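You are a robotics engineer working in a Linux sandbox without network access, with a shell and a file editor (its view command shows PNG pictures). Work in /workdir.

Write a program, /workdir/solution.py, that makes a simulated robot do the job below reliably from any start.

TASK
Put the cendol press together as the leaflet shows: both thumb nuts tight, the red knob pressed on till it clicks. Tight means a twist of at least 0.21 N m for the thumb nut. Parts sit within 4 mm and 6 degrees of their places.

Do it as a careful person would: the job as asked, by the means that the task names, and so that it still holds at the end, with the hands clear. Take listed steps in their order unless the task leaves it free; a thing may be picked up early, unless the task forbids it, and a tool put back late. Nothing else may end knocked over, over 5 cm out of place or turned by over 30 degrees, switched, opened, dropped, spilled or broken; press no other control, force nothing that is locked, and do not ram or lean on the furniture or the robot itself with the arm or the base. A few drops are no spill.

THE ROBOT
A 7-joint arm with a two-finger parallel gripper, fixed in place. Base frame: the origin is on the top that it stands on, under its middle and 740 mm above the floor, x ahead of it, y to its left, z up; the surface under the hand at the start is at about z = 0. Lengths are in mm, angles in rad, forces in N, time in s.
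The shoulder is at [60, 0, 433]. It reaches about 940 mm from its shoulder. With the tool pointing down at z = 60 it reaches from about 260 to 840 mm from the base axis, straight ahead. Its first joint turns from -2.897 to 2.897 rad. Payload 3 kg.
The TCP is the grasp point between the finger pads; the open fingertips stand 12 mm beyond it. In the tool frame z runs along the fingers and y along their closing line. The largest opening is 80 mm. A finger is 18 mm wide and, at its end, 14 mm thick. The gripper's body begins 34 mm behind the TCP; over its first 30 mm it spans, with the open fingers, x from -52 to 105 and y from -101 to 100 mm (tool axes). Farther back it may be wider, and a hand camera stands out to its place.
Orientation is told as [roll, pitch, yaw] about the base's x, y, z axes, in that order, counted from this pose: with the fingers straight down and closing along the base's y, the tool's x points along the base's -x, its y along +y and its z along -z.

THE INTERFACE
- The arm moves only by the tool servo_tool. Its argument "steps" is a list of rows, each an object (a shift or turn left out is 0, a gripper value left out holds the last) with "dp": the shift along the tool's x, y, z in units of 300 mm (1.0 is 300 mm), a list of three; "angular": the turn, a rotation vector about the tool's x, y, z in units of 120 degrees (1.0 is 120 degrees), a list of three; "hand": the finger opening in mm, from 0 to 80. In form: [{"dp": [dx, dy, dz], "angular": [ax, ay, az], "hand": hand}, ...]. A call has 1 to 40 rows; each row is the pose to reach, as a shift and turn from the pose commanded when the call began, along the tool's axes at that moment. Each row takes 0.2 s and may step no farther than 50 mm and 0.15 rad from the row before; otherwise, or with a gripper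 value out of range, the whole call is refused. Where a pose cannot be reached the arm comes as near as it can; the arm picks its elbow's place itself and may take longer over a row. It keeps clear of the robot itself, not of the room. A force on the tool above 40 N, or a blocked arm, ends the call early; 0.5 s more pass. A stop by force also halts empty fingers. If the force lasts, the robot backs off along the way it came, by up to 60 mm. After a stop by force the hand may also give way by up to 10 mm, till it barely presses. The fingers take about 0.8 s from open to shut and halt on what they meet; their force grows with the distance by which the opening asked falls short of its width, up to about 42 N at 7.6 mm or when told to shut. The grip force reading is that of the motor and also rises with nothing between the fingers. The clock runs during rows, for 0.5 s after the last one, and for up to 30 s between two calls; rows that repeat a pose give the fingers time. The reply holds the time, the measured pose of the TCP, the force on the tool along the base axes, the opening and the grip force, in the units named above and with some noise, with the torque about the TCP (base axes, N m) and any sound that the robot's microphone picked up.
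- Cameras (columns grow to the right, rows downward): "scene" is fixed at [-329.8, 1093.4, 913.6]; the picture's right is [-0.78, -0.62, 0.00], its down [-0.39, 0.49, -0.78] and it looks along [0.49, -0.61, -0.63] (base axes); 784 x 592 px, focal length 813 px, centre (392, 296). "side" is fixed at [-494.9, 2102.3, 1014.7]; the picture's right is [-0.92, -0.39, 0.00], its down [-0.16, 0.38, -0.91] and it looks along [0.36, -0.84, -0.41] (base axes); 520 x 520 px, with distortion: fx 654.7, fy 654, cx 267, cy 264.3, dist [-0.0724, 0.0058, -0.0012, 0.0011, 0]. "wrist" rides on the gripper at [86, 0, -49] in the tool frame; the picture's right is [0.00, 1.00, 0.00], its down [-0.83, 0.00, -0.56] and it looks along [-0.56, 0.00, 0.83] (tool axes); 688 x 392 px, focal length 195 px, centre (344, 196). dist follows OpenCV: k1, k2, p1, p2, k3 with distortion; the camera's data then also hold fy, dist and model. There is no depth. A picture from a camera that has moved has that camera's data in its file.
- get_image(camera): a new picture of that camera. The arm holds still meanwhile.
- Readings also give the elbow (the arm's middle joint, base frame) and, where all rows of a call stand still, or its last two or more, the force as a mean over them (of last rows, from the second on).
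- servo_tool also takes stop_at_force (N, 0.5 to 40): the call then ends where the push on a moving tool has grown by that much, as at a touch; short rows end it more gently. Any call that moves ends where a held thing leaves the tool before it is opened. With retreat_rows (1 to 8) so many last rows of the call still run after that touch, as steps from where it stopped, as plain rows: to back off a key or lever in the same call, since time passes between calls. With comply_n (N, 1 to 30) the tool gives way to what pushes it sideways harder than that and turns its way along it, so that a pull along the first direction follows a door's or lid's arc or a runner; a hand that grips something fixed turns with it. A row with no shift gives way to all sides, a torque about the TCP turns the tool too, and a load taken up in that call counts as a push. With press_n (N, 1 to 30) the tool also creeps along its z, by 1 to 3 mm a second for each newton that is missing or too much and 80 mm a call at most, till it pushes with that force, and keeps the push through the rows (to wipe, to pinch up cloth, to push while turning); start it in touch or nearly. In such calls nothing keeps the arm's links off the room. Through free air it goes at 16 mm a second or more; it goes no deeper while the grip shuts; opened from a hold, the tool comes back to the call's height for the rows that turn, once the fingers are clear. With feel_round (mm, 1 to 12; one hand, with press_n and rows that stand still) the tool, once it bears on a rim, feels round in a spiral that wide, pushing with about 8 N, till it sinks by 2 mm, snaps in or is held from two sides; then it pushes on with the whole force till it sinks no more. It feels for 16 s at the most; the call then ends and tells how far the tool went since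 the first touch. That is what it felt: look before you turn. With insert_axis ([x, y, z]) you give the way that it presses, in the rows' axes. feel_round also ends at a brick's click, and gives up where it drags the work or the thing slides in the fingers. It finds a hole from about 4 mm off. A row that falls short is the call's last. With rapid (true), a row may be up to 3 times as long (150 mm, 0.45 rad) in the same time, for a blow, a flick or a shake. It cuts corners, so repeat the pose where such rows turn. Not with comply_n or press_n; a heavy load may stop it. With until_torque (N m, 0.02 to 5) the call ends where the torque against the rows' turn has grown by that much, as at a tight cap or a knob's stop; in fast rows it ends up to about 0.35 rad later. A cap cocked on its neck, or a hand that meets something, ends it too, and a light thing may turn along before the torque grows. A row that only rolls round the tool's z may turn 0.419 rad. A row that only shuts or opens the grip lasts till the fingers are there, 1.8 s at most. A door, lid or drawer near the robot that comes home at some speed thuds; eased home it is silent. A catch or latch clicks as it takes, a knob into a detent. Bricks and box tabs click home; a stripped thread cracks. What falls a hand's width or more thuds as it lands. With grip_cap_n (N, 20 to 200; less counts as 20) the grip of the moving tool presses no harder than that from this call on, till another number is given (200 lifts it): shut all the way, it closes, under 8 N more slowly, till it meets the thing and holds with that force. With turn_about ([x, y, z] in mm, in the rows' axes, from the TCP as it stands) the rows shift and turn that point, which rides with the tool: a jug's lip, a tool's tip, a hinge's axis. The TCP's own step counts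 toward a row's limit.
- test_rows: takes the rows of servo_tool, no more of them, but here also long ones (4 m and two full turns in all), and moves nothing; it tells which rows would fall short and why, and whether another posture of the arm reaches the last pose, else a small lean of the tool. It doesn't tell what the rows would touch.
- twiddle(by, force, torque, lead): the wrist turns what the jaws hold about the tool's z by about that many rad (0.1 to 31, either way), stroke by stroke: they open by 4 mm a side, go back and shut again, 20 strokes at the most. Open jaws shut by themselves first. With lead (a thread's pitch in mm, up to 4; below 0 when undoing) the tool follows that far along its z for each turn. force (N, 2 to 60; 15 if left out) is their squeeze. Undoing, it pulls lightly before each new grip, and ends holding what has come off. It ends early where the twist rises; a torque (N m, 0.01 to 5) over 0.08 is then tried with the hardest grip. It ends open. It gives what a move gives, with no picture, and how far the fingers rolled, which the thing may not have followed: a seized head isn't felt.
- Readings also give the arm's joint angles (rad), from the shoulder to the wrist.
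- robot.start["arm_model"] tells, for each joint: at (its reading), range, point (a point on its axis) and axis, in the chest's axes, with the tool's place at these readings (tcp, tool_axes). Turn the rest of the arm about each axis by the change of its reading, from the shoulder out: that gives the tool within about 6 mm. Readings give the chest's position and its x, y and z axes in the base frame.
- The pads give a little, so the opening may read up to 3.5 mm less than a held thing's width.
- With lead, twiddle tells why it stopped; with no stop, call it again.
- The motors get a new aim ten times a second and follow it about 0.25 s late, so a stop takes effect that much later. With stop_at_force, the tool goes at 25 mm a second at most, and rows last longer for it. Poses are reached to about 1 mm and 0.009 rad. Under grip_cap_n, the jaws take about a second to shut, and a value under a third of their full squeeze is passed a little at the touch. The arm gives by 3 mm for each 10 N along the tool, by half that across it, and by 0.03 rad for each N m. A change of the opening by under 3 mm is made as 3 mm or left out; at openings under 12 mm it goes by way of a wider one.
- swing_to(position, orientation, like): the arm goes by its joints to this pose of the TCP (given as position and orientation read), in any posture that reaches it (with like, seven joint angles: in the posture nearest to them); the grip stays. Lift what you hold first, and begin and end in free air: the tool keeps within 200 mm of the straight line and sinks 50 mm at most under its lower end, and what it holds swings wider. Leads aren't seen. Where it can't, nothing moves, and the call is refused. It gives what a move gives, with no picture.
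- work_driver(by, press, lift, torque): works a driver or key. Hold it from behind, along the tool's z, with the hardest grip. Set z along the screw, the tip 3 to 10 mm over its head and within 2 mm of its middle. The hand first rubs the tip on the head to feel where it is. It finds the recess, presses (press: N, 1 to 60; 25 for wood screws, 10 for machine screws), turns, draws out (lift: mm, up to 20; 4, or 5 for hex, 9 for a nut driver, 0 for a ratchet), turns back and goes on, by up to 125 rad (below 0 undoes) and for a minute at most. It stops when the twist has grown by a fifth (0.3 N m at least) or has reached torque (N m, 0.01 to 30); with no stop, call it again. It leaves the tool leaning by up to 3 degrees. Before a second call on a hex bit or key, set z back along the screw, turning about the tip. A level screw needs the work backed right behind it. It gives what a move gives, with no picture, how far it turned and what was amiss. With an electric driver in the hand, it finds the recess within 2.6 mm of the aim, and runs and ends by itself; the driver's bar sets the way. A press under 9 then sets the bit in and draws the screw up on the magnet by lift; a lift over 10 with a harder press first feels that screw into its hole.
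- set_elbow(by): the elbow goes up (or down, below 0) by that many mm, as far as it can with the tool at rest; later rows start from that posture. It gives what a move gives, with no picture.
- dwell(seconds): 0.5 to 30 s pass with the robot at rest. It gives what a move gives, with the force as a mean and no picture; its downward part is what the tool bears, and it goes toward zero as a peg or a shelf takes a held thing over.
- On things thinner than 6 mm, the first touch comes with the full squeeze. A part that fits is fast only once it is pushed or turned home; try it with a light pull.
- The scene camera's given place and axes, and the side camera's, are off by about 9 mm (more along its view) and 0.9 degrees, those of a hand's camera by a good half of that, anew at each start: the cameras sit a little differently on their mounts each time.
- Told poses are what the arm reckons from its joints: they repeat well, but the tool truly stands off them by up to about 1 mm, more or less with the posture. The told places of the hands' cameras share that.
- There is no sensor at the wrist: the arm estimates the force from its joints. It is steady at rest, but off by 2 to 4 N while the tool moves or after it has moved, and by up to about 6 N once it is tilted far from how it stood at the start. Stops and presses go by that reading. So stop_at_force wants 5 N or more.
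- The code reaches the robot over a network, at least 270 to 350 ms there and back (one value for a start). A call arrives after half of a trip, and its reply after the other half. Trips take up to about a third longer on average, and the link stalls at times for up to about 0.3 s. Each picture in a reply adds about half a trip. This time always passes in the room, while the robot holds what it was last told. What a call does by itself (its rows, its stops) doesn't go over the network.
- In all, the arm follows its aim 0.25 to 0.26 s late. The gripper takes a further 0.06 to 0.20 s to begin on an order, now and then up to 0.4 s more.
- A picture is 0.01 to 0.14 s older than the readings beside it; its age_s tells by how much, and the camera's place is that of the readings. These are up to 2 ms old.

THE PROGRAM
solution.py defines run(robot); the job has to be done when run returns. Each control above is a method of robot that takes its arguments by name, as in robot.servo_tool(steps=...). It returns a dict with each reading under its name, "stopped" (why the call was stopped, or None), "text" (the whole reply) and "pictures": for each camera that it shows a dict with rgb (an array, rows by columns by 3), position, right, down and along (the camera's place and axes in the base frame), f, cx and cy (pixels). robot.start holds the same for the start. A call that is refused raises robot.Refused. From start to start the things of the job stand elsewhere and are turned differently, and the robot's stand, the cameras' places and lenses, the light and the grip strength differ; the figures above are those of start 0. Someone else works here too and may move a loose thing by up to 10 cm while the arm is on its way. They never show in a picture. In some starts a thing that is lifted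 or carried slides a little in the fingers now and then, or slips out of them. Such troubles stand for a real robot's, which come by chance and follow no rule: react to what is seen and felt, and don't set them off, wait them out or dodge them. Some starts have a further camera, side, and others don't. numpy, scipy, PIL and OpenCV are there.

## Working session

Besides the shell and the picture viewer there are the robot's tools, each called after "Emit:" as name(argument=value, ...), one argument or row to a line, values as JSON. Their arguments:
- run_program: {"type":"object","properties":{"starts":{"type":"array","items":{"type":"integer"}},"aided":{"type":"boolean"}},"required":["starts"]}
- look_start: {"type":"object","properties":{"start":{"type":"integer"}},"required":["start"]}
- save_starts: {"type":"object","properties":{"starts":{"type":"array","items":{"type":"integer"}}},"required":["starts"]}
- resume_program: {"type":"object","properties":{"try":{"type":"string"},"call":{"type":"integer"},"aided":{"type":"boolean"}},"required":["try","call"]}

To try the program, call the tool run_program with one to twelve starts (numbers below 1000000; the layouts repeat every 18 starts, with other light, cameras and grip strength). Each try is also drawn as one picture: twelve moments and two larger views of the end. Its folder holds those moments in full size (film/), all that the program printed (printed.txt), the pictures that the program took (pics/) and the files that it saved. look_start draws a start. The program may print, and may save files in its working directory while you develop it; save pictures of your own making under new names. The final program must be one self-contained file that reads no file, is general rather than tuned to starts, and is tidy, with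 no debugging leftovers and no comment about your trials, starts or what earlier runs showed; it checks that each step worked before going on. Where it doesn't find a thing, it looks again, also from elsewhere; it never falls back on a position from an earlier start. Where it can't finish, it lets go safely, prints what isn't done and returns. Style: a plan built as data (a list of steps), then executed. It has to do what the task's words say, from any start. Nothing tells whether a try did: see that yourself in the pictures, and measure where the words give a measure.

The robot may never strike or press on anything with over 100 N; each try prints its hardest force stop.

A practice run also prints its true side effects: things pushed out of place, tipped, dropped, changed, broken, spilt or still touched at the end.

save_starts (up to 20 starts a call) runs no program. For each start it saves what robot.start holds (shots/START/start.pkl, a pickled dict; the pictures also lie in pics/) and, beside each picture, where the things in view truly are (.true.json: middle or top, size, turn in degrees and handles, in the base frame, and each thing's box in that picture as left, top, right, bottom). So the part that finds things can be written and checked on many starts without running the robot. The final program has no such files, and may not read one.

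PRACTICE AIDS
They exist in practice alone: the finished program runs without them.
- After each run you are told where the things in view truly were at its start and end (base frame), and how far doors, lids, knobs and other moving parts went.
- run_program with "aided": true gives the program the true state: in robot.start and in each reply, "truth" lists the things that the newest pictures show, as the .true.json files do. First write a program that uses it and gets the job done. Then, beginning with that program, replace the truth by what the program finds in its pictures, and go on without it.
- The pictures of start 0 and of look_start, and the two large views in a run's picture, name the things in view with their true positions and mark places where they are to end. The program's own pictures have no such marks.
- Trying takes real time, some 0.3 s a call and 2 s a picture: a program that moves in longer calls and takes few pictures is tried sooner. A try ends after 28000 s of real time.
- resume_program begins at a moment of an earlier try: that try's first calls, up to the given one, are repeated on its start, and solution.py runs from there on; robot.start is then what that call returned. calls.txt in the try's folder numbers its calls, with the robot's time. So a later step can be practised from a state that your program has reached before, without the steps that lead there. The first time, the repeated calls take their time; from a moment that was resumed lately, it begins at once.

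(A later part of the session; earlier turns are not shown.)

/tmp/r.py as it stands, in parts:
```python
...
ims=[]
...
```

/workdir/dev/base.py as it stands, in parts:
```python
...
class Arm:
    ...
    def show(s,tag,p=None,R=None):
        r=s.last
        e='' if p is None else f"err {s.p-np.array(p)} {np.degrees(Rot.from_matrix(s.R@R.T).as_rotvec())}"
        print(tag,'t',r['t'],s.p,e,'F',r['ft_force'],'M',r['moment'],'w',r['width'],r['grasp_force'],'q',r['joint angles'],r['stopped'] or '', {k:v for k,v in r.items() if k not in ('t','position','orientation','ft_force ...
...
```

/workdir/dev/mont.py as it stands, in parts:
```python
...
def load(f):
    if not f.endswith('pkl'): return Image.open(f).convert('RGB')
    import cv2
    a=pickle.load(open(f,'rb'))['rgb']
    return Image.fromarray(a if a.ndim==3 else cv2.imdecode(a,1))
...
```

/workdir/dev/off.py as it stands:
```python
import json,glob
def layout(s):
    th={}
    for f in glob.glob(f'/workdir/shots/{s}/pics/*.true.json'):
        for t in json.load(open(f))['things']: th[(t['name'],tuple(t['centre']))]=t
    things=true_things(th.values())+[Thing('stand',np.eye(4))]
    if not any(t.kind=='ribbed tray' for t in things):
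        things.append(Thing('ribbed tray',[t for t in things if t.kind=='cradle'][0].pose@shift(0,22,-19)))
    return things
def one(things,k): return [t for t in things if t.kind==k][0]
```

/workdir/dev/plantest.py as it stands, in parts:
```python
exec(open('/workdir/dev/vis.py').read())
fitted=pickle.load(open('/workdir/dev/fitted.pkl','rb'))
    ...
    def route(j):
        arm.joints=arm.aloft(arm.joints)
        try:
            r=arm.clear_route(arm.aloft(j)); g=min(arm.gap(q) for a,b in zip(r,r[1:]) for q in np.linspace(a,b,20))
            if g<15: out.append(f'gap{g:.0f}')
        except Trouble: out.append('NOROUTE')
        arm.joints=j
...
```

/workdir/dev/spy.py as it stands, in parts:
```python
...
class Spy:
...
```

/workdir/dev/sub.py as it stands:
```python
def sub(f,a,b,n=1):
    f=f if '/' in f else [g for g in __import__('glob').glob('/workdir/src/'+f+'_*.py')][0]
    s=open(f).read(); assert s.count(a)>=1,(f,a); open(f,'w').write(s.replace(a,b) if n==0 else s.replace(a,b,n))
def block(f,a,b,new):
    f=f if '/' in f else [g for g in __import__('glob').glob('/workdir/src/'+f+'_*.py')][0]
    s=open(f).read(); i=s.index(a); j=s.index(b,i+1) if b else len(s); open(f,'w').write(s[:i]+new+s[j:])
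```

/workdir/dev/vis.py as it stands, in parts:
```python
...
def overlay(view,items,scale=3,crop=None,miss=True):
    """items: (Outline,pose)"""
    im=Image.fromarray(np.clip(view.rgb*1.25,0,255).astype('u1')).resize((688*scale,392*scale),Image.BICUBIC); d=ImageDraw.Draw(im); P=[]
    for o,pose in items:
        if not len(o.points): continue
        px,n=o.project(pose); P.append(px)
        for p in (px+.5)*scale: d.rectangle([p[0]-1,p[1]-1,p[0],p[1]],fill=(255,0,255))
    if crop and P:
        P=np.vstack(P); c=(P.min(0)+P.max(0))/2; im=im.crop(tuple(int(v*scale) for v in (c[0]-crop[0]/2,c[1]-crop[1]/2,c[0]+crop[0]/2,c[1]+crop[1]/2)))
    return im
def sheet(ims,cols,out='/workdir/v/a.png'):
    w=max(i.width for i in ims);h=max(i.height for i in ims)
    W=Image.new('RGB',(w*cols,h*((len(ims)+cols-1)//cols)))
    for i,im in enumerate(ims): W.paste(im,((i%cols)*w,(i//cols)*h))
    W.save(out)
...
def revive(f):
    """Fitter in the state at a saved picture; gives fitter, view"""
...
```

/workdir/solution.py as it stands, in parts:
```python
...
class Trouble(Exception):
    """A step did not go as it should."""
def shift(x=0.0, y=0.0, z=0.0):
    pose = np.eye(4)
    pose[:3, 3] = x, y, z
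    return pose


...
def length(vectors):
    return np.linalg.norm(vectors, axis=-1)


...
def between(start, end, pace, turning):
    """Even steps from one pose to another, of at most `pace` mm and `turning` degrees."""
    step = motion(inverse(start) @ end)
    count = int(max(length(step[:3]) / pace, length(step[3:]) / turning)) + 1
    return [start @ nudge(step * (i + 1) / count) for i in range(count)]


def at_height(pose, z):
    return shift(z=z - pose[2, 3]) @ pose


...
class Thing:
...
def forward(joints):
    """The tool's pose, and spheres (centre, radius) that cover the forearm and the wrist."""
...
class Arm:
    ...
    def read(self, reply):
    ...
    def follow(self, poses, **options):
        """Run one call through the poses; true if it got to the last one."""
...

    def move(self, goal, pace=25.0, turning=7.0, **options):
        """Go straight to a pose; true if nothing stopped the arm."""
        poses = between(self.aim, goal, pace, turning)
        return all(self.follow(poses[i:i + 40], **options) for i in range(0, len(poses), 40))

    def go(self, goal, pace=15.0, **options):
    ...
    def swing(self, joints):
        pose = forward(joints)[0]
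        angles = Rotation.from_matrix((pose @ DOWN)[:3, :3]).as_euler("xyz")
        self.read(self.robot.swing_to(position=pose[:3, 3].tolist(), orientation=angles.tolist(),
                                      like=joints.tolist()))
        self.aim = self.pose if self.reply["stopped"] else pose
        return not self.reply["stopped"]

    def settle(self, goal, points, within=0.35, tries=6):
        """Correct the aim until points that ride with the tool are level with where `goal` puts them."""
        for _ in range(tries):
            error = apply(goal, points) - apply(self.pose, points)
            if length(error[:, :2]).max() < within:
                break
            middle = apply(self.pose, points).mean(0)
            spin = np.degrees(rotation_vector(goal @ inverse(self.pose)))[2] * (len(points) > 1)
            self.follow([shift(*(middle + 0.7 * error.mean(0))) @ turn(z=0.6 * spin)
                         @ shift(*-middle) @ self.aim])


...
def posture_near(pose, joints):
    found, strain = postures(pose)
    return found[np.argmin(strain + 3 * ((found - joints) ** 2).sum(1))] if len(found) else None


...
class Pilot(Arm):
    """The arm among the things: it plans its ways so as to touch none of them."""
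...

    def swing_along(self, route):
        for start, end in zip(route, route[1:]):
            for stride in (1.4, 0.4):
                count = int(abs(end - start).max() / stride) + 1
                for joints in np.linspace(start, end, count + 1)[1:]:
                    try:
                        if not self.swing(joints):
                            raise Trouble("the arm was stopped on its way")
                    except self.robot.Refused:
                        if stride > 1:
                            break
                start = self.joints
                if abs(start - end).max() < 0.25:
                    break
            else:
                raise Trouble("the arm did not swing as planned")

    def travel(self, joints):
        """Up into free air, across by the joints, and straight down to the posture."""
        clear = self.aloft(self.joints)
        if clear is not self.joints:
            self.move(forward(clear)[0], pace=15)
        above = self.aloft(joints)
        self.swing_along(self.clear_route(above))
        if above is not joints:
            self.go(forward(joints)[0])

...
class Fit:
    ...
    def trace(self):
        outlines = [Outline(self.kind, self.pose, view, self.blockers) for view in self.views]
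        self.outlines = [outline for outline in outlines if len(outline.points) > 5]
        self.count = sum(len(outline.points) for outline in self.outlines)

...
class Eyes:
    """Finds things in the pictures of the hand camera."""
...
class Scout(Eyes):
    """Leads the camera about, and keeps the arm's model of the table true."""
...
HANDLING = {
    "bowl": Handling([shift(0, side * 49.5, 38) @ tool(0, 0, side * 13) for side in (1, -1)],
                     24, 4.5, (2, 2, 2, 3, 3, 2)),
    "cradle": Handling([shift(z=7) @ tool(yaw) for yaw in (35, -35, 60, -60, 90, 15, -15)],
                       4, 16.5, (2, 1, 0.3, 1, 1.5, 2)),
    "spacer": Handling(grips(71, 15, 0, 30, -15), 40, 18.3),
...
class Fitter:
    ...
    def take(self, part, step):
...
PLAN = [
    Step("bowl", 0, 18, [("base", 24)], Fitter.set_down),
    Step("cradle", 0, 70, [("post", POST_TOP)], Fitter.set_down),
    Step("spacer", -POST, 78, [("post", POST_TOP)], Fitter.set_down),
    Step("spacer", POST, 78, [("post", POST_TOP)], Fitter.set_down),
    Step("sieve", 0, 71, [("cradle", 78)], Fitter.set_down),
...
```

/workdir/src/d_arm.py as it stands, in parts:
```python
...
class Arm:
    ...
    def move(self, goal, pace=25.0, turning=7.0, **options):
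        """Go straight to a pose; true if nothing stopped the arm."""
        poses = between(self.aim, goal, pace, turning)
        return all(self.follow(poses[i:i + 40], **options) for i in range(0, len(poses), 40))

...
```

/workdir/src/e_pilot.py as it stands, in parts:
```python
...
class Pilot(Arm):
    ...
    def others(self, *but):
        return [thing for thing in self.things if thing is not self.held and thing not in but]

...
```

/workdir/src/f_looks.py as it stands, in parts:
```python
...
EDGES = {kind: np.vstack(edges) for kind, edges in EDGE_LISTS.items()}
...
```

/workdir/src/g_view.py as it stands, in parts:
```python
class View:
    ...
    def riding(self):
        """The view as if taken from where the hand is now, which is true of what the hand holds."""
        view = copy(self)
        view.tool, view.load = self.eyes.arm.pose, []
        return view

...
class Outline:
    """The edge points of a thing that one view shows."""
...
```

```bash
cd /workdir && tail -50 solution.py; tail -5 runs/026_start3/calls.txt; grep -c REFUSED runs/02[456]*/log.txt; grep -B2 -A1 REFUSED runs/026_start7/log.txt runs/026_start16/log.txt runs/025*/log.txt | cut -c1-250 | head -40
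```

```text
# ---- development wrapper
import pickle as _pk, time as _time
np.set_printoptions(precision=2,suppress=True,linewidth=200)
NAMES={'press base':'base','enamel bowl':'bowl','cradle plate':'cradle','yoke bar':'yoke','sieve cup':'sieve','barrel lid':'lid','thumb nut':'nut','palm knob':'knob','cendol press leaflet':'leaflet','draining tray':'blue tray'}
class Spy:
    STD=('t','position','orientation','ft_force','moment','width','grasp_force','joint angles','elbow','chest position','chest axes','stopped','text','pictures','truth','arm_model',"joints allow a turn about the tool's z of",'stops so far','taken')
    def __init__(s,r):
        s.r=r; s.start=r.start; s.Refused=r.Refused; s.n=0; s.np=0; s.last=r.start; s.truth=r.start.get('truth'); s.log=open('log.txt','w',buffering=1); s.tag=''; s.extra={}
        import builtins
        def pr(*a,**k): builtins.print(*a,**k); builtins.print('>>',*a,file=s.log)
        globals()['print']=pr; globals()['SPY']=s
    def note(s,*a):
        import builtins; builtins.print('##',*a,file=s.log)
    def __getattr__(s,name):
        def call(**k):
            try: rep=getattr(s.r,name)(**k)
            except s.r.Refused as e:
                s.log.write(f'REFUSED {name} {e} {np.round(k.get("like",0),2)} {np.round(k.get("position",0))}\n'); raise
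            s.n+=1
            kk={a:b for a,b in k.items() if a not in('steps','position','orientation','like')}
            if name=='get_image':
                s.truth=rep.get('truth')
                pc=rep['pictures'][k['camera']]
                _pk.dump(dict(pc,rgb=cv2.imencode('.png',pc['rgb'])[1],reading={a:b for a,b in s.last.items() if a!='pictures'},truth=s.truth,**s.extra),open(f'{s.n:03d}_{s.tag}.pkl','wb'))
                s.log.write(f'{s.n} picture {s.tag}\n')
            elif 'position' in rep:
                s.last=rep
                ex={a:b for a,b in rep.items() if a not in s.STD and not a.startswith('stopped')}
                s.log.write(f"{s.n} t{rep['t']} {name[:5]}{len(k.get('steps',[])) or ''} {kk or ''} p{rep['position']} o{rep['orientation']} F{rep['ft_force']} M{rep['moment']} w{rep['width']}/{rep['grasp_force']} q{np.round(rep['joint angles'],2).tolist()} {(rep['stopped'] or '')[:60].replace('the force on the tool changed by as much as','force')} {ex or ''}\n".replace(', ',','))
            else: s.log.write(f"{s.n} {name} {rep['text']}\n")
            return rep
        return call
def true_things(truth):
    return [Thing(NAMES.get(t['name'],t['name']),shift(t['centre'][0],t['centre'][1],t['foot_top_z'][0])@turn(z=t['yaw'])) for t in truth or [] if NAMES.get(t['name'],t['name']) in SOLIDS]
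def NOTE(*a): pass
def run(robot):
    robot=Spy(robot); a=Pilot(robot); az=-22
    def P(r,z,yaw=0): return shift(60,0,z)@turn(z=az)@shift(r)@tool(yaw)
    a.set_fingers(28); a.move(at_height(a.aim,335)); a.swing(postures(P(400,330))[0][0]); a.swing(postures(P(370,209))[0][0])
    A=np.array([1.82,-0.35,-2.13,2.71,-1.99,0.11,-0.87]); B=np.array([1.95,0.26,-1.72,2.72,-2.59,-0.53,-1.44])
    def sw(q,tag):
        try: a.swing(q); print(tag,'ok',a.joints-q); return True
        except robot.Refused as e: print(tag,'refused',q,str(e)[:30])
    sw(np.array([0.89,-0.19,-1.29,2.97,-0.69,0.29,-1.3]),'pre'); sw(A,'A')
    for f in (1,.83,.66,.5,.33,.16):
        if sw(A+(B-A)*f,f): sw(A,'A')
    for z in (225,209):
        q=posture_near(at_height(forward(B)[0],z),B)
        if sw(q,z): 
            print(a.move(at_height(a.aim,239),5),a.joints); sw(A,'A')
548 876.1 s get_image
549 877.5 s servo_tool
550 879.7 s servo_tool
551 880.1 s get_image
552 882.6 s swing_to
runs/024_start16/log.txt:0
runs/025_start16/log.txt:0
runs/026_start16/log.txt:0
runs/026_start3/log.txt:9
runs/026_start7/log.txt:0
```

```bash
cd /workdir && cat > dev/exp.sh <<'E'
#!/bin/bash
# exp.sh : stdin is the experiment's run()
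cd /workdir; cat src/[a-z]_*.py dev/spy.py - > solution.py; python3 -m py_compile solution.py && wc -l solution.py
E
chmod +x dev/exp.sh; dev/exp.sh <<'E'
def NOTE(*a): pass
def run(robot):
    robot=Spy(robot); a=Pilot(robot); a.opening=0
    A=np.array([1.82,-0.35,-2.13,2.71,-1.99,0.11,-0.87]); B=np.array([1.95,0.26,-1.72,2.72,-2.59,-0.53,-1.44])
    def sw(q,tag):
        if q is None: print(tag,'none'); return
        try: a.swing(q); print(tag,'ok',abs(a.joints-q).max().round(2),a.pose[:3,3]); return True
        except robot.Refused as e: print(tag,'refused',q,forward(q)[0][:3,3],str(e)[:130])
    for f in (1,.83,.66,.5,.33,.16):
        if sw(A+(B-A)*f,f): sw(A,'A')
    for z in (209,225,250,260):
        q=posture_near(at_height(forward(B)[0],z),B)
        if sw(q,z): sw(A,'A')
E
```

```text
1639 solution.py
```

Emit:
resume_program(
  try="026_start3",
  call=552,
  aided=true,
)

```text
start 3: the program ran to its end; ended at 891 s after 11 calls; force stops 0; side effects: press nut is still touched; picture: runs/029_start3/film.png
truly, at the start (base frame, mm): press base middle [309.0, 169.0, 89.0], turned -112.0 degrees; enamel bowl middle [355.0, 382.0, 24.0], turned -91.0 degrees; spacer middle [321.0, -4.0, 41.0], turned 33.0 degrees; spacer middle [339.0, -178.0, 41.0], turned 45.0 degrees; cradle plate middle [263.0, -90.0, 23.0], turned -90.0 degrees; yoke bar middle [190.0, -90.0, 25.0], turned -90.0 degrees; sieve cup middle [223.0, 527.0, 15.0], turned -91.0 degrees; barrel middle [383.0, 524.0, 34.0], turned -91.0 degrees; plunger middle [315.0, 491.0, 78.0], turned -80.0 degrees; barrel lid middle [221.0, 445.0, 12.0], turned -91.0 degrees; thumb nut middle [360.0, -62.0, 12.0], turned -90.0 degrees; thumb nut middle [360.0, -118.0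, 12.0], turned -90.0 degrees; palm knob middle [210.0, 363.0, 20.0], turned 92.0 degrees; draining tray middle [296.0, 444.0, 7.0], turned -91.0 degrees; green napkin middle [288.0, 690.0, 15.0], its own corners [[259.0, 669.0, 1.0], [233.0, 700.0, 30.0], [226.0, 751.0, 3.0], [384.0, 616.0, 1.0]], 29% lying open
truly, at the end (base frame, mm): press base middle [309.0, 169.0, 89.0], turned -112.0 degrees; enamel bowl middle [310.0, 170.0, 38.0], turned 123.0 degrees; spacer middle [281.0, 98.0, 115.0], turned 60.0 degrees; spacer middle [337.0, 239.0, 115.0], turned 104.0 degrees; cradle plate middle [309.0, 169.0, 74.0], turned -112.0 degrees; yoke bar middle [309.0, 169.0, 158.0], turned 68.0 degrees; sieve cup middle [310.0, 169.0, 82.0], turned 92.0 degrees; barrel middle [310.0, 170.0, 112.0], turned -93.0 degrees; plunger middle [310.0, 170.0, 156.0], turned 111.0 degrees; barrel lid middle [310.0, 170.0, 144.0], turned -93.0 degrees; thumb nut middle [428.0, 16.0, 179.0], turned -40.0 degrees; thumb nut middle [364.0, -116.0, 12.0], turned -82.0 degrees; palm knob middle [210.0, 363.0, 20.0], turned 92.0 degrees; cendol press leaflet middle [553.0, 150.0, 133.0], turned -87.0 degrees; ribbed tray middle [285.0, -90.0, 10.0], turned -90.0 degrees
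1 refused [ 1.95  0.26 -1.72  2.72 -2.59 -0.53 -1.44] [280.29  98.19 238.04] it found no way there; nothing moved
0.83 refused [ 1.93  0.16 -1.79  2.72 -2.49 -0.42 -1.34] [313.3  106.31 235.43] it found no way there; nothing moved
0.66 refused [ 1.91  0.05 -1.86  2.72 -2.39 -0.31 -1.25] [346.79 104.42 233.63] it found no way there; nothing moved
0.5 refused [ 1.89 -0.04 -1.92  2.71 -2.29 -0.21 -1.16] [375.99  93.2  230.11] it found no way there; nothing moved
0.33 ok 0.06 [401.6  71.6 222.4]
A ok 0.07 [424.5  14.9 187.8]
0.16 ok 0.09 [418.7  43.7 208.3]
A ok 0.07 [424.4  15.4 187.4]
209 refused [ 1.63  0.27 -1.42  2.74 -2.47 -0.45 -1.59] [280.29  98.19 209.  ] it found no way there; nothing moved
225 refused [ 1.8   0.26 -1.58  2.73 -2.55 -0.49 -1.49] [280.29  98.19 225.  ] it found no way there; nothing moved
250 refused [ 2.1   0.24 -1.85  2.71 -2.67 -0.56 -1.35] [280.29  98.19 250.  ] it found no way there; nothing moved
260 none
```

```bash
cd /workdir && dev/exp.sh <<'E'
def NOTE(*a): pass
def run(robot):
    robot=Spy(robot); a=Pilot(robot); a.opening=0
    A=np.array([1.82,-0.35,-2.13,2.71,-1.99,0.11,-0.87]); B=np.array([1.95,0.26,-1.72,2.72,-2.59,-0.53,-1.44])
    def sw(q,tag):
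        if q is None: print(tag,'none'); return
        try: a.swing(q); print(tag,'ok',abs(a.joints-q).max().round(2),a.pose[:3,3]); return True
        except robot.Refused as e: print(tag,'refused',q,forward(q)[0][:3,3])
    e=np.eye(7)[0]
    sw(A-.5*e,'A')
    for d in (.9,.6,.4,.3,.2,.1,0): sw(B-d*e,d)
    g=forward(B)[0]
    print(a.move(at_height(a.aim,250),10),a.move(at_height(g,250),10),a.joints,a.move(g,10),a.joints)
    robot.get_image(camera='scene')
E
```

```text
1640 solution.py
```

Emit:
resume_program(
  try="026_start3",
  call=552,
  aided=true,
)

```text
start 3: the program ran to its end; ended at 898 s after 12 calls; force stops 0; side effects: press nut is still touched; picture: runs/030_start3/film.png
truly, at the start (base frame, mm): press base middle [309.0, 169.0, 89.0], turned -112.0 degrees; enamel bowl middle [355.0, 382.0, 24.0], turned -91.0 degrees; spacer middle [321.0, -4.0, 41.0], turned 33.0 degrees; spacer middle [339.0, -178.0, 41.0], turned 45.0 degrees; cradle plate middle [263.0, -90.0, 23.0], turned -90.0 degrees; yoke bar middle [190.0, -90.0, 25.0], turned -90.0 degrees; sieve cup middle [223.0, 527.0, 15.0], turned -91.0 degrees; barrel middle [383.0, 524.0, 34.0], turned -91.0 degrees; plunger middle [315.0, 491.0, 78.0], turned -80.0 degrees; barrel lid middle [221.0, 445.0, 12.0], turned -91.0 degrees; thumb nut middle [360.0, -62.0, 12.0], turned -90.0 degrees; thumb nut middle [360.0, -118.0, 12.0], turned -90.0 degrees; palm knob middle [210.0, 363.0, 20.0], turned 92.0 degrees; draining tray middle [296.0, 444.0, 7.0], turned -91.0 degrees; green napkin middle [288.0, 690.0, 15.0], its own corners [[259.0, 669.0, 1.0], [233.0, 700.0, 30.0], [226.0, 751.0, 3.0], [384.0, 616.0, 1.0]], 29% lying open
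truly, at the end (base frame, mm): press base middle [309.0, 169.0, 89.0], turned -112.0 degrees; enamel bowl middle [310.0, 170.0, 38.0], turned 123.0 degrees; spacer middle [281.0, 98.0, 115.0], turned 60.0 degrees; spacer middle [337.0, 239.0, 115.0], turned 104.0 degrees; cradle plate middle [309.0, 169.0, 74.0], turned -112.0 degrees; yoke bar middle [309.0, 169.0, 158.0], turned 68.0 degrees; sieve cup middle [310.0, 169.0, 82.0], turned 92.0 degrees; barrel middle [310.0, 170.0, 112.0], turned -93.0 degrees; plunger middle [310.0, 170.0, 156.0], turned 111.0 degrees; barrel lid middle [310.0, 170.0, 144.0], turned -93.0 degrees; thumb nut middle [280.0, 98.0, 227.0], turned 67.0 degrees; thumb nut middle [364.0, -116.0, 12.0], turned -82.0 degrees; palm knob middle [210.0, 363.0, 20.0], turned 92.0 degrees; ribbed tray middle [285.0, -90.0, 10.0], turned -90.0 degrees; cendol press leaflet middle [553.0, 150.0, 133.0], turned -87.0 degrees; draining tray middle [296.0, 444.0, 7.0], turned -91.0 degrees
A ok 0.06 [ 388.2 -160.7  187.9]
0.9 refused [ 1.05  0.26 -1.72  2.72 -2.59 -0.53 -1.44] [ 273.85 -111.52  238.04]
0.6 refused [ 1.35  0.26 -1.72  2.72 -2.59 -0.53 -1.44] [297.25 -43.34 238.04]
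0.4 refused [ 1.55  0.26 -1.72  2.72 -2.59 -0.53 -1.44] [301.14   4.66 238.04]
0.3 refused [ 1.65  0.26 -1.72  2.72 -2.59 -0.53 -1.44] [299.47  28.71 238.04]
0.2 refused [ 1.75  0.26 -1.72  2.72 -2.59 -0.53 -1.44] [295.4   52.47 238.04]
0.1 refused [ 1.85  0.26 -1.72  2.72 -2.59 -0.53 -1.44] [288.99  75.71 238.04]
0 refused [ 1.95  0.26 -1.72  2.72 -2.59 -0.53 -1.44] [280.29  98.19 238.04]
True True [ 2.11  0.24 -1.86  2.71 -2.67 -0.55 -1.34] True [ 1.97  0.24 -1.73  2.72 -2.63 -0.52 -1.39]
```

```bash
cd /workdir && cat > /tmp/e.py <<'E'
exec(open('/workdir/dev/sub.py').read())
block('e','    def swing_along','    def travel','''    def swing_along(self, route):
        for start, end in zip(route, route[1:]):
            stages = np.linspace(start, end, int(abs(end - start).max() / 1.4) + 2)
            for first, last in zip(stages, stages[1:]):
                try:
                    done = self.swing(last)
                except self.robot.Refused:
                    done = self.trace(first, last)
                if not done:
                    raise Trouble("the arm was stopped on its way")

''')
sub('d','''    def move(self, goal, pace=25.0, turning=7.0, **options):
        """Go straight to a pose; true if nothing stopped the arm."""
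        poses = between(self.aim, goal, pace, turning)
        return all(self.follow(poses[i:i + 40], **options) for i in range(0, len(poses), 40))
''','''    def through(self, goals, pace=25.0, turning=7.0, **options):
        """Go straight from pose to pose; true if nothing stopped the arm."""
        poses = [pose for start, end in zip([self.aim] + goals, goals)
                 for pose in between(start, end, pace, turning)]
        return all(self.follow(poses[i:i + 40], **options) for i in range(0, len(poses), 40))

    def move(self, goal, *pace, **options):
        return self.through([goal], *pace, **options)
''')
sub('d','''    def settle(''','''    def trace(self, start, end):
        """Lead the tool along the way that a swing between two postures would take."""
        count = int(abs(end - start).max() / 0.05) + 2
        return self.through([forward(joints)[0] for joints in np.linspace(start, end, count)[1:]])

    def settle(''')
E
python3 /tmp/e.py
cat > dev/res.py <<'E'
# res.py RUN CALL STEPINDEX [free] : builds a solution that goes on from a saved state
import sys,glob,pickle,os,base64
run,call,idx=sys.argv[1],int(sys.argv[2]),int(sys.argv[3])
fs=[f for f in glob.glob(f'/workdir/runs/{run}/*.pkl') if int(os.path.basename(f).split('_')[0])<=call]
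p=pickle.load(open(max(fs,key=lambda f:int(os.path.basename(f).split('_')[0])),'rb'))
st={k:p[k] for k in('mount','told','grey','hold','held','things')}
src=''.join(open(f).read() for f in sorted(glob.glob('/workdir/src/[a-z]_*.py')))+open('/workdir/dev/spy.py').read()
src+=f'''
import base64
_st=_pk.loads(base64.b64decode({base64.b64encode(pickle.dumps(st))!r}))
def _init(self,arm): self.arm=arm; self.told_mount=_st['told']; self.mount=_st['mount']; self.grey=_st['grey']
Eyes.__init__=_init
def _survey(self):
    a=self.arm; a.things=[Thing(*t) for t in _st['things']]; a.hold=_st['hold']; a.held=None if _st['held'] is None else a.things[_st['held']]
    if a.held: a.opening=HANDLING[a.held.kind].gripping
    self.base=next(t for t in a.things if t.kind=='base')
    for s in _done:
        seat=shift(s.x,0,s.z)
        t=min((t for t in a.things if t.kind==s.kind),key=lambda t:length((t.pose-self.base.pose@seat)[:3,3]))
        if t.seat is None: t.seat=seat; t.pose=self.base.pose@seat
Scout.survey=_survey
_done=PLAN[:{idx}]; del PLAN[:{idx}]
'''+open('/workdir/dev/tail.py').read()
open('/workdir/solution.py','w').write(src)
E
python3 dev/res.py 026_start3 552 9 && python3 -m py_compile solution.py
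```

```text
(no output)
```

Emit:
resume_program(
  try="026_start3",
  call=552,
  aided=true,
)

```text
start 3: the program ran to its end; ended at 1104 s after 201 calls; force stops 0; side effects: press nut is still touched; picture: runs/031_start3/film.png
truly, at the start (base frame, mm): press base middle [309.0, 169.0, 89.0], turned -112.0 degrees; enamel bowl middle [355.0, 382.0, 24.0], turned -91.0 degrees; spacer middle [321.0, -4.0, 41.0], turned 33.0 degrees; spacer middle [339.0, -178.0, 41.0], turned 45.0 degrees; cradle plate middle [263.0, -90.0, 23.0], turned -90.0 degrees; yoke bar middle [190.0, -90.0, 25.0], turned -90.0 degrees; sieve cup middle [223.0, 527.0, 15.0], turned -91.0 degrees; barrel middle [383.0, 524.0, 34.0], turned -91.0 degrees; plunger middle [315.0, 491.0, 78.0], turned -80.0 degrees; barrel lid middle [221.0, 445.0, 12.0], turned -91.0 degrees; thumb nut middle [360.0, -62.0, 12.0], turned -90.0 degrees; thumb nut middle [360.0, -118.0, 12.0], turned -90.0 degrees; palm knob middle [210.0, 363.0, 20.0], turned 92.0 degrees; draining tray middle [296.0, 444.0, 7.0], turned -91.0 degrees; green napkin middle [288.0, 690.0, 15.0], its own corners [[259.0, 669.0, 1.0], [233.0, 700.0, 30.0], [226.0, 751.0, 3.0], [384.0, 616.0, 1.0]], 29% lying open
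truly, at the end (base frame, mm): press base middle [309.0, 169.0, 89.0], turned -112.0 degrees; enamel bowl middle [310.0, 170.0, 38.0], turned 123.0 degrees; spacer middle [281.0, 98.0, 115.0], turned 60.0 degrees; spacer middle [337.0, 239.0, 115.0], turned 104.0 degrees; cradle plate middle [309.0, 169.0, 74.0], turned -112.0 degrees; yoke bar middle [309.0, 169.0, 158.0], turned 68.0 degrees; sieve cup middle [310.0, 169.0, 82.0], turned 92.0 degrees; barrel middle [310.0, 170.0, 112.0], turned -93.0 degrees; plunger middle [310.0, 170.0, 156.0], turned 111.0 degrees; barrel lid middle [310.0, 170.0, 144.0], turned -93.0 degrees; thumb nut middle [284.0, 104.0, 187.0], turned -112.0 degrees; thumb nut middle [364.0, -116.0, 12.0], turned -82.0 degrees; palm knob middle [210.0, 363.0, 20.0], turned 92.0 degrees; ribbed tray middle [285.0, -90.0, 10.0], turned -90.0 degrees; cendol press leaflet middle [553.0, 150.0, 133.0], turned -87.0 degrees; draining tray middle [296.0, 444.0, 7.0], turned -91.0 degrees
Trying again: the nut does not pass the post.
Trying again: the nut does not pass the post.
Stopping: the nut does not pass the post. Not fitted: nut, nut, knob.
```

```bash
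cd /workdir && head -62 runs/031_start3/log.txt | cut -c1-230
```

```text
## STEP nut -76.0 cpu 0
REFUSED swing_to it found no way there; nothing moved [ 1.95  0.26 -1.72  2.72 -2.59 -0.53 -1.44] [281.  99. 239.]
1 t888.5 servo26  p[280.7,98.6,237.9] o[-0.005,0.004,-1.949] F[-0.3,-0.7,0.1] M[0.03,0.01,0.18] w28.1/43.4 q[1.94,0.28,-1.71,2.72,-2.56,-0.54,-1.48]  
2 t889.7 servo2  p[281.6,98.8,207.9] o[-0.005,0.006,-1.949] F[-0.1,0.3,1.3] M[-0.08,0.19,0.12] w28.1/43.2 q[1.6,0.27,-1.39,2.73,-2.48,-0.45,-1.59]  
3 t891.4 servo4  p[309.4,49.1,218.6] o[-0.005,0.006,-1.951] F[-1.1,-1.9,-0.8] M[0.15,0.0,0.12] w28.1/43.3 q[1.4,0.26,-1.39,2.68,-2.54,-0.48,-1.72]  
4 picture nut_side_views
5 picture nut_side_views
## gauge nut 80 0.53 0.61 [-0.18 -0.01  0.   -0.07  0.74 -0.  ] [-1.91  0.06  0.99  0.16  0.27  0.  ] err [-0.4  0.4  0.7]
## track base 72 0.69 [-0.29  0.48 -0.16  0.02 -0.01 -0.1 ]
## pinpoint base 72 0.96 [-0.32  0.48 -0.17  0.   -0.   -0.08] err [-0.4  0.6 -0.2  0.2]
6 t894.3 servo4  p[280.8,98.2,208.1] o[-0.005,0.004,-1.951] F[0.4,-1.0,-0.4] M[0.07,0.19,0.04] w28.1/43.1 q[1.61,0.26,-1.38,2.73,-2.49,-0.44,-1.57]  
## pinpoint post 48 0.81 [ 0.6  -0.62 -0.13  0.    0.   -0.  ] err [ 0.7  0.8 -0.1]
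7 t895.8 servo3 {'stop_at_force': 13} p[281.9,100.8,199.0] o[-0.005,0.006,-1.951] F[-2.5,-0.6,-0.7] M[-0.01,-0.03,0.13] w28.1/43.3 q[1.5,0.27,-1.29,2.74,-2.43,-0.42,-1.63]  
8 picture nut_thread
## gauge nut 40 0.61 0.63 [ 0.08  0.12 -0.03  0.07  0.07 -0.  ] [ 3.66  0.03 -1.82 -0.06 -0.43 -0.  ] err [-0.4 -1.5 -0.9]
## pinpoint post 48 0.81 [ 0.6  -0.62 -0.13  0.    0.   -0.  ] err [ 0.7  0.8 -0.1]
9 t897.3 servo1 {'stop_at_force': 13} p[281.7,100.9,198.8] o[0.002,-0.005,-1.951] F[-2.5,-0.1,0.8] M[-0.06,-0.21,0.04] w28.1/42.5 q[1.53,0.29,-1.3,2.73,-2.44,-0.42,-1.61]  
10 t900.0 servo10 {'stop_at_force': 13} p[281.1,100.4,194.4] o[-0.002,-0.009,-1.949] F[-0.9,-3.1,-2.0] M[0.33,0.03,0.07] w28.1/43.3 q[1.48,0.29,-1.25,2.74,-2.42,-0.42,-1.64] stopped in row 9: the force on the tool changed by as mu
11 picture nut_thread
## gauge nut 39 0.63 0.68 [-0.03 -0.04 -0.01  0.04 -0.15  0.  ] [ 6.15  0.08 -3.52 -0.05  0.64 -0.  ] err [-0.4 -1.3 -0.4]
## gate nut post (0, 0, 0) 2.0 [-0.9 -3.1 -2. ]
12 t901.6 servo1  p[281.1,100.3,196.1] o[-0.002,-0.007,-1.949] F[-0.8,-2.0,-2.8] M[0.21,0.03,0.01] w28.1/42.9 q[1.5,0.29,-1.27,2.74,-2.43,-0.42,-1.62]  
13 picture nut_thread
## gauge nut 39 0.6 0.62 [ 0.09 -0.08 -0.06  0.03  0.04 -0.  ] [ 5.53  0.1  -3.4  -0.04  4.19  0.  ] err [2.1 4.7 2.8]
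## pinpoint post 48 0.81 [ 0.6  -0.62 -0.13  0.    0.   -0.  ] err [ 0.7  0.8 -0.1]
14 t903.5 servo2 {'stop_at_force': 13} p[279.2,95.0,195.7] o[-0.004,-0.016,-1.95] F[-1.1,1.0,-0.2] M[-0.27,0.02,0.15] w28.1/42.7 q[1.49,0.29,-1.28,2.74,-2.44,-0.42,-1.62]  
15 t905.5 servo10 {'stop_at_force': 13} p[279.0,95.2,194.8] o[-0.004,-0.016,-1.95] F[-1.3,0.4,0.2] M[-0.14,0.04,0.23] w28.1/42.9 q[1.48,0.29,-1.27,2.74,-2.44,-0.42,-1.63] stopped in row 6: the force on the tool changed by as much 
16 picture nut_thread
## gauge nut 39 0.63 0.62 [-0.08  0.08 -0.02 -0.05  0.13  0.  ] [-0.37  0.08  0.15 -0.06  0.    0.  ] err [2.  4.4 2.5]
## gate nut post (0, 0, 0) 2.5 [-1.3  0.4  0.2]
17 t907.1 servo1  p[279.0,94.9,196.2] o[-0.004,-0.016,-1.95] F[-1.2,1.5,-0.3] M[-0.21,0.16,0.2] w28.1/43.1 q[1.5,0.29,-1.28,2.74,-2.44,-0.42,-1.62]  
18 picture nut_thread
## gauge nut 39 0.62 0.65 [ 0.   -0.05 -0.02  0.02 -0.04 -0.  ] [ 2.55 -0.01 -1.56  0.06  1.22 -0.  ] err [2.  4.2 2.9]
## pinpoint post 48 0.81 [ 0.6  -0.62 -0.13  0.    0.   -0.  ] err [ 0.7  0.8 -0.1]
19 t908.7 servo1 {'stop_at_force': 13} p[280.5,95.3,196.1] o[-0.004,-0.016,-1.95] F[-1.0,1.6,-0.2] M[-0.27,0.15,0.11] w28.1/42.8 q[1.49,0.29,-1.27,2.74,-2.44,-0.42,-1.62]  
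20 t909.8 servo1  p[279.5,95.8,196.7] o[-0.004,-0.016,-1.948] F[-0.5,1.0,-0.6] M[-0.16,0.19,0.06] w28.1/42.7 q[1.5,0.29,-1.28,2.74,-2.44,-0.42,-1.62]  
21 t910.9 servo1  p[279.8,95.6,196.4] o[-0.004,-0.016,-1.95] F[-1.0,0.1,-0.6] M[0.01,0.14,0.1] w28.1/42.9 q[1.5,0.29,-1.28,2.74,-2.44,-0.42,-1.62]  
22 t912.7 servo10 {'stop_at_force': 13} p[280.3,95.6,195.0] o[-0.004,-0.016,-1.95] F[-0.9,0.3,1.4] M[-0.03,-0.09,0.16] w28.1/43.2 q[1.48,0.29,-1.26,2.74,-2.44,-0.42,-1.63] stopped in row 5: the force on the tool changed by as much
23 picture nut_thread
## gauge nut 39 0.61 0.61 [ 0.08  0.03 -0.03 -0.02  0.15  0.  ] [-1.51 -0.07  0.89 -0.   -0.68 -0.  ] err [2.4 4.  2.7]
## gate nut post [0.87 0.5  0.  ] 2.7 [-0.9  0.3  1.4]
24 t914.2 servo1  p[280.3,95.4,196.1] o[-0.004,-0.016,-1.95] F[-0.9,0.1,-0.4] M[-0.04,-0.1,0.1] w28.1/42.6 q[1.49,0.29,-1.28,2.74,-2.44,-0.42,-1.62]  
25 picture nut_thread
## gauge nut 39 0.63 0.63 [ 0.02  0.03 -0.01 -0.03  0.02  0.  ] [ 1.02 -0.01 -0.65  0.02  0.38 -0.  ] err [2.4 4.8 2.8]
## pinpoint post 48 0.81 [ 0.6  -0.62 -0.13  0.    0.   -0.  ] err [ 0.7  0.8 -0.1]
26 t915.8 servo1 {'stop_at_force': 13} p[279.2,95.9,196.2] o[-0.004,-0.016,-1.95] F[-1.0,0.0,0.0] M[0.03,-0.1,0.11] w28.1/43.4 q[1.5,0.29,-1.28,2.74,-2.44,-0.42,-1.62]  
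27 t917.8 servo10 {'stop_at_force': 13} p[279.2,96.5,195.0] o[-0.004,-0.016,-1.95] F[-1.2,-1.2,0.7] M[-0.02,-0.11,0.09] w28.1/43.0 q[1.48,0.29,-1.26,2.74,-2.44,-0.42,-1.62] stopped in row 6: the force on the tool changed by as muc
28 picture nut_thread
## gauge nut 39 0.64 0.64 [-0.04 -0.03 -0.01 -0.02  0.01 -0.  ] [-0.93 -0.09  0.52 -0.07 -0.51 -0.  ] err [2.3 4.8 2.8]
## gate nut post [0. 1. 0.] 2.8 [-1.2 -1.2  0.7]
29 t919.4 servo1  p[279.3,96.3,195.8] o[-0.004,-0.016,-1.95] F[-2.0,-0.5,-0.8] M[-0.03,-0.07,0.07] w28.1/43.6 q[1.49,0.29,-1.27,2.74,-2.44,-0.42,-1.62]  
30 picture nut_thread
## gauge nut 39 0.62 0.64 [ 0.02 -0.02 -0.02  0.02 -0.05 -0.  ] [ 0.24 -0.05 -0.17  0.04 -0.02 -0.  ] err [2.3 4.7 3.6]
## pinpoint post 48 0.81 [ 0.6  -0.62 -0.13  0.    0.   -0.  ] err [ 0.7  0.8 -0.1]
31 t921.0 servo1 {'stop_at_force': 13} p[278.5,95.5,196.4] o[-0.004,-0.016,-1.95] F[-2.8,-0.1,0.5] M[-0.11,-0.17,0.1] w28.1/42.8 q[1.5,0.29,-1.28,2.74,-2.45,-0.42,-1.61]  
32 t923.0 servo10 {'stop_at_force': 13} p[278.7,95.6,194.8] o[-0.004,-0.016,-1.95] F[-2.4,1.2,0.1] M[-0.31,-0.03,0.16] w28.1/43.0 q[1.48,0.29,-1.26,2.74,-2.44,-0.42,-1.62] stopped in row 6: the force on the tool changed by as much
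33 picture nut_thread
## gauge nut 39 0.63 0.65 [-0.08 -0.06  0.01  0.05  0.   -0.  ] [-0.05 -0.08 -0.02  0.06 -0.03 -0.  ] err [1.7 3.9 2.6]
## gate nut post [-0.87  0.5   0.  ] 2.6 [-2.4  1.2  0.1]
34 t924.6 servo1  p[278.5,95.4,196.2] o[-0.004,-0.016,-1.95] F[-2.7,-0.1,-1.2] M[-0.09,-0.16,0.08] w28.1/43.0 q[1.5,0.28,-1.28,2.74,-2.45,-0.42,-1.61]  
35 picture nut_thread
## gauge nut 39 0.62 0.65 [ 0.01  0.02 -0.02  0.05 -0.04 -0.  ] [ 2.25  0.1  -1.32  0.03  1.09  0.  ] err [1.5 3.7 3. ]
```

```bash
cd /workdir && cat dev/env.py; cat > dev/show.py <<'E'
# show.py scale w h pattern... : held thing (model hold) + others overlay crops
exec(open('/workdir/dev/vis.py').read())
sc,w,h=map(int,sys.argv[1:4]); ims=[]
for f in sys.argv[4:]:
    raw=f.endswith('!'); f=f.rstrip('!')
    F,v=revive('/workdir/runs/'+f.replace('/','*/',1)+'_*'); a=F.arm
    items=[]
    if a.held:
        r=v.riding(); items.append((Outline(a.held.kind,a.pose@a.hold,r,[]),a.pose@a.hold))
    if not raw:
        items+=[(Outline(t.kind,t.pose,v,a.others(t)),t.pose) for t in a.others() if t.kind in EDGES]
    im=overlay(v,[] if raw else items,sc)
    ims.append(im.crop(((344-w//2)*sc,(392-h)*sc,(344+w//2)*sc,392*sc)))
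sheet(ims,max(1,1500//(w*sc)))
E
python3 dev/show.py 4 180 160 031/004! 031/004 031/008! 031/008
```

```text
import glob,sys,pickle,json,time
for f in sorted(glob.glob('/workdir/src/[a-z]_*.py'))+['/workdir/dev/spy.py','/workdir/dev/tail.py','/workdir/dev/off.py']: exec(compile(open(f).read(),f,'exec'))
```

View /workdir/v/a.png

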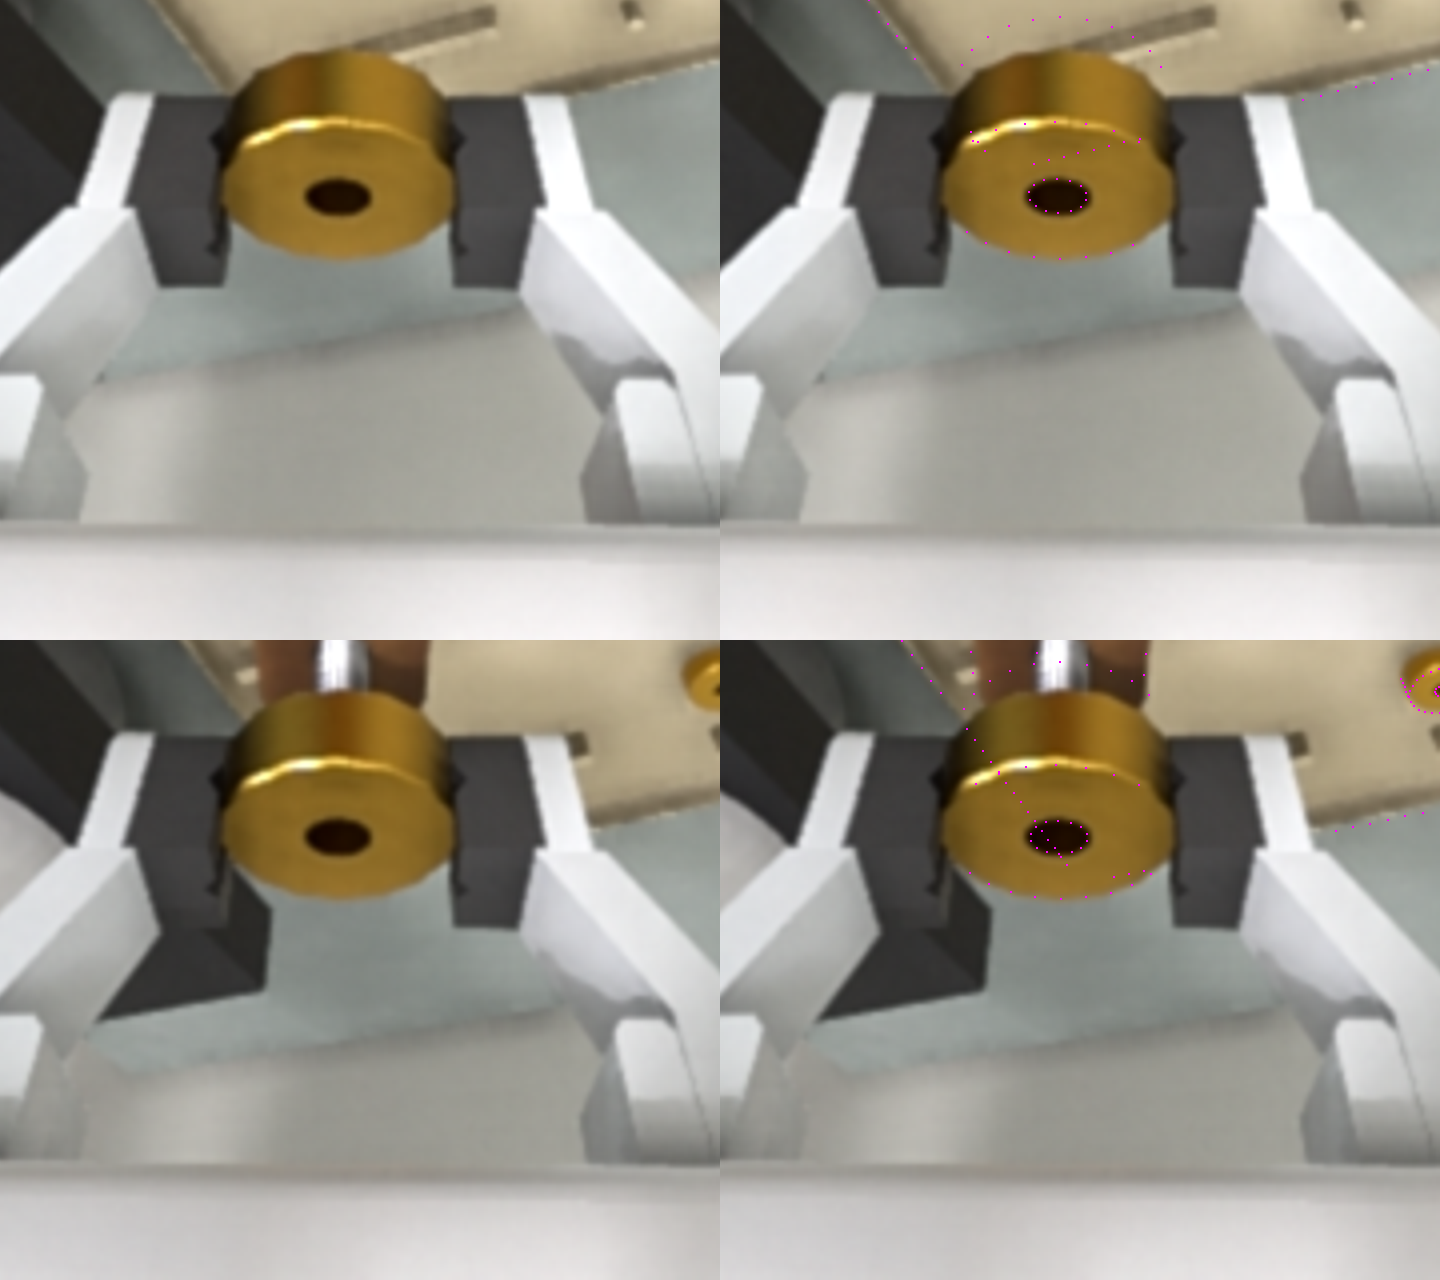

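```bash
cd /workdir && cat dev/dims.py; cat dev/off.py; ls runs/026_start3/*.pkl | sed 's/.*\///; s/.pkl//' | grep -E 'take' | tr '\n' ' '
```

```text
exec(open('/workdir/dev/vis.py').read())
cal=pickle.load(open('/workdir/dev/cal.pkl','rb'))
import collections
acc=collections.defaultdict(list); fitted={}
def gather(fits,reach=2):
    for f in fits:
        L=EDGE_LISTS[f.kind]; part=np.concatenate([np.full(len(e),i) for i,e in enumerate(L)]); mid=np.array([e[:,:3].mean(0) for e in L])
        for o in f.outlines:
            m,d=o.misses(f.pose,reach); k=part[o.index]
            out=(o.points-mid[k])*(1,1,0); out=unit(out-o.ways*(out*o.ways).sum(1)[:,None])
            rows=np.c_[(o.by_thing[:,:3]*out).sum(1),o.by_thing[:,2],m,d]
            for i in set(k):
                if abs(L[i][0,3])==1 and L[i][-1,4]==1:
                    for ax in (0,1): acc[f.kind,i,'yx'[ax]].append(rows[(k==i)&(o.ways[:,ax]==1)])
                else: acc[f.kind,i,'f' if L[i][0,6] else 'r'].append(rows[k==i])
def report():
  for (kind,i,t),rows in sorted(acc.items()):
    R=np.vstack(rows); x=np.zeros(2); e=EDGE_LISTS[kind][i]
    if len(R)<10: continue
    for _ in range(10):
        r=R[:,2]-R[:,:2]@x; w=np.sqrt(R[:,3])/(1+(r/0.7)**2)
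        x=np.linalg.lstsq(np.vstack([R[:,:2]*w[:,None],np.eye(2)*.5]),np.r_[R[:,2]*w,0,0],rcond=None)[0]
    size=abs(e[0,6]) if t=='f' else np.ptp(e[:,1 if t=='y' else 0])/2 if t in 'xy' else length(e[0,:2]-e[:,:2].mean(0))
    print(f"{kind:12s}{i} {t} {size:6.1f} z{e[:,2].mean():6.1f} n{len(R):6d} dr {x[0]:5.2f} dz {x[1]:5.2f} mad {np.median(abs(r)):.2f} distinct {R[:,3].mean():.2f}")
if __name__=='__main__':
  for s in range(18):
    arm,eyes,views,th=setup(s); eyes.mount=cal[s]; arm.things+=th
    for v in views: v.mask()
    T=[t for t in th if t.kind in EDGES and t.kind!='leaflet']; Z=[t.pose[2,3] for t in T]
    for _ in range(2):
        for t,z in zip(T,Z): t.pose=shift(*t.pose[:2,3],z)@turn(z=heading(t.pose))
        fits=eyes.adjust(T,views)
    gather(fits); print(s,six(inverse(cal[s])@eyes.mount),min((round(f.quality,2),f.kind) for f in fits)) if len(sys.argv)>1 else None; cal[s]=eyes.mount; fitted[s]=[(t.kind,t.pose) for t in th]
  pickle.dump(cal,open('/workdir/dev/cal.pkl','wb')); pickle.dump(fitted,open('/workdir/dev/fitted.pkl','wb'))
  report()
import json,glob
def layout(s):
    th={}
    for f in glob.glob(f'/workdir/shots/{s}/pics/*.true.json'):
        for t in json.load(open(f))['things']: th[(t['name'],tuple(t['centre']))]=t
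    things=true_things(th.values())+[Thing('stand',np.eye(4))]
    if not any(t.kind=='ribbed tray' for t in things):
        things.append(Thing('ribbed tray',[t for t in things if t.kind=='cradle'][0].pose@shift(0,22,-19)))
    return things
def one(things,k): return [t for t in things if t.kind==k][0]
043_bowl_take 046_bowl_take 086_cradle_take 089_cradle_take 146_spacer_take 149_spacer_take 197_spacer_take 200_spacer_take 244_sieve_take 247_sieve_take 281_barrel_take 284_barrel_take 328_plunger_take 331_plunger_take 376_lid_take 379_lid_take 454_yoke_take 457_yoke_take 505_yoke_take 508_yoke_take 548_nut_take 551_nut_take 
```

```bash
cd /workdir && sed -i 's/d.rectangle(\[p\[0\]-1,p\[1\]-1,p\[0\],p\[1\]\]/d.rectangle([p[0]-1,p[1]-1,p[0]+1,p[1]+1]/' dev/vis.py && sed -i 's/    if not raw:/    if not raw and not a.held:/' dev/show.py && python3 dev/show.py 3 165 260 026_start3/{149,247,284,331,379,508}
```

```text
(no output)
```

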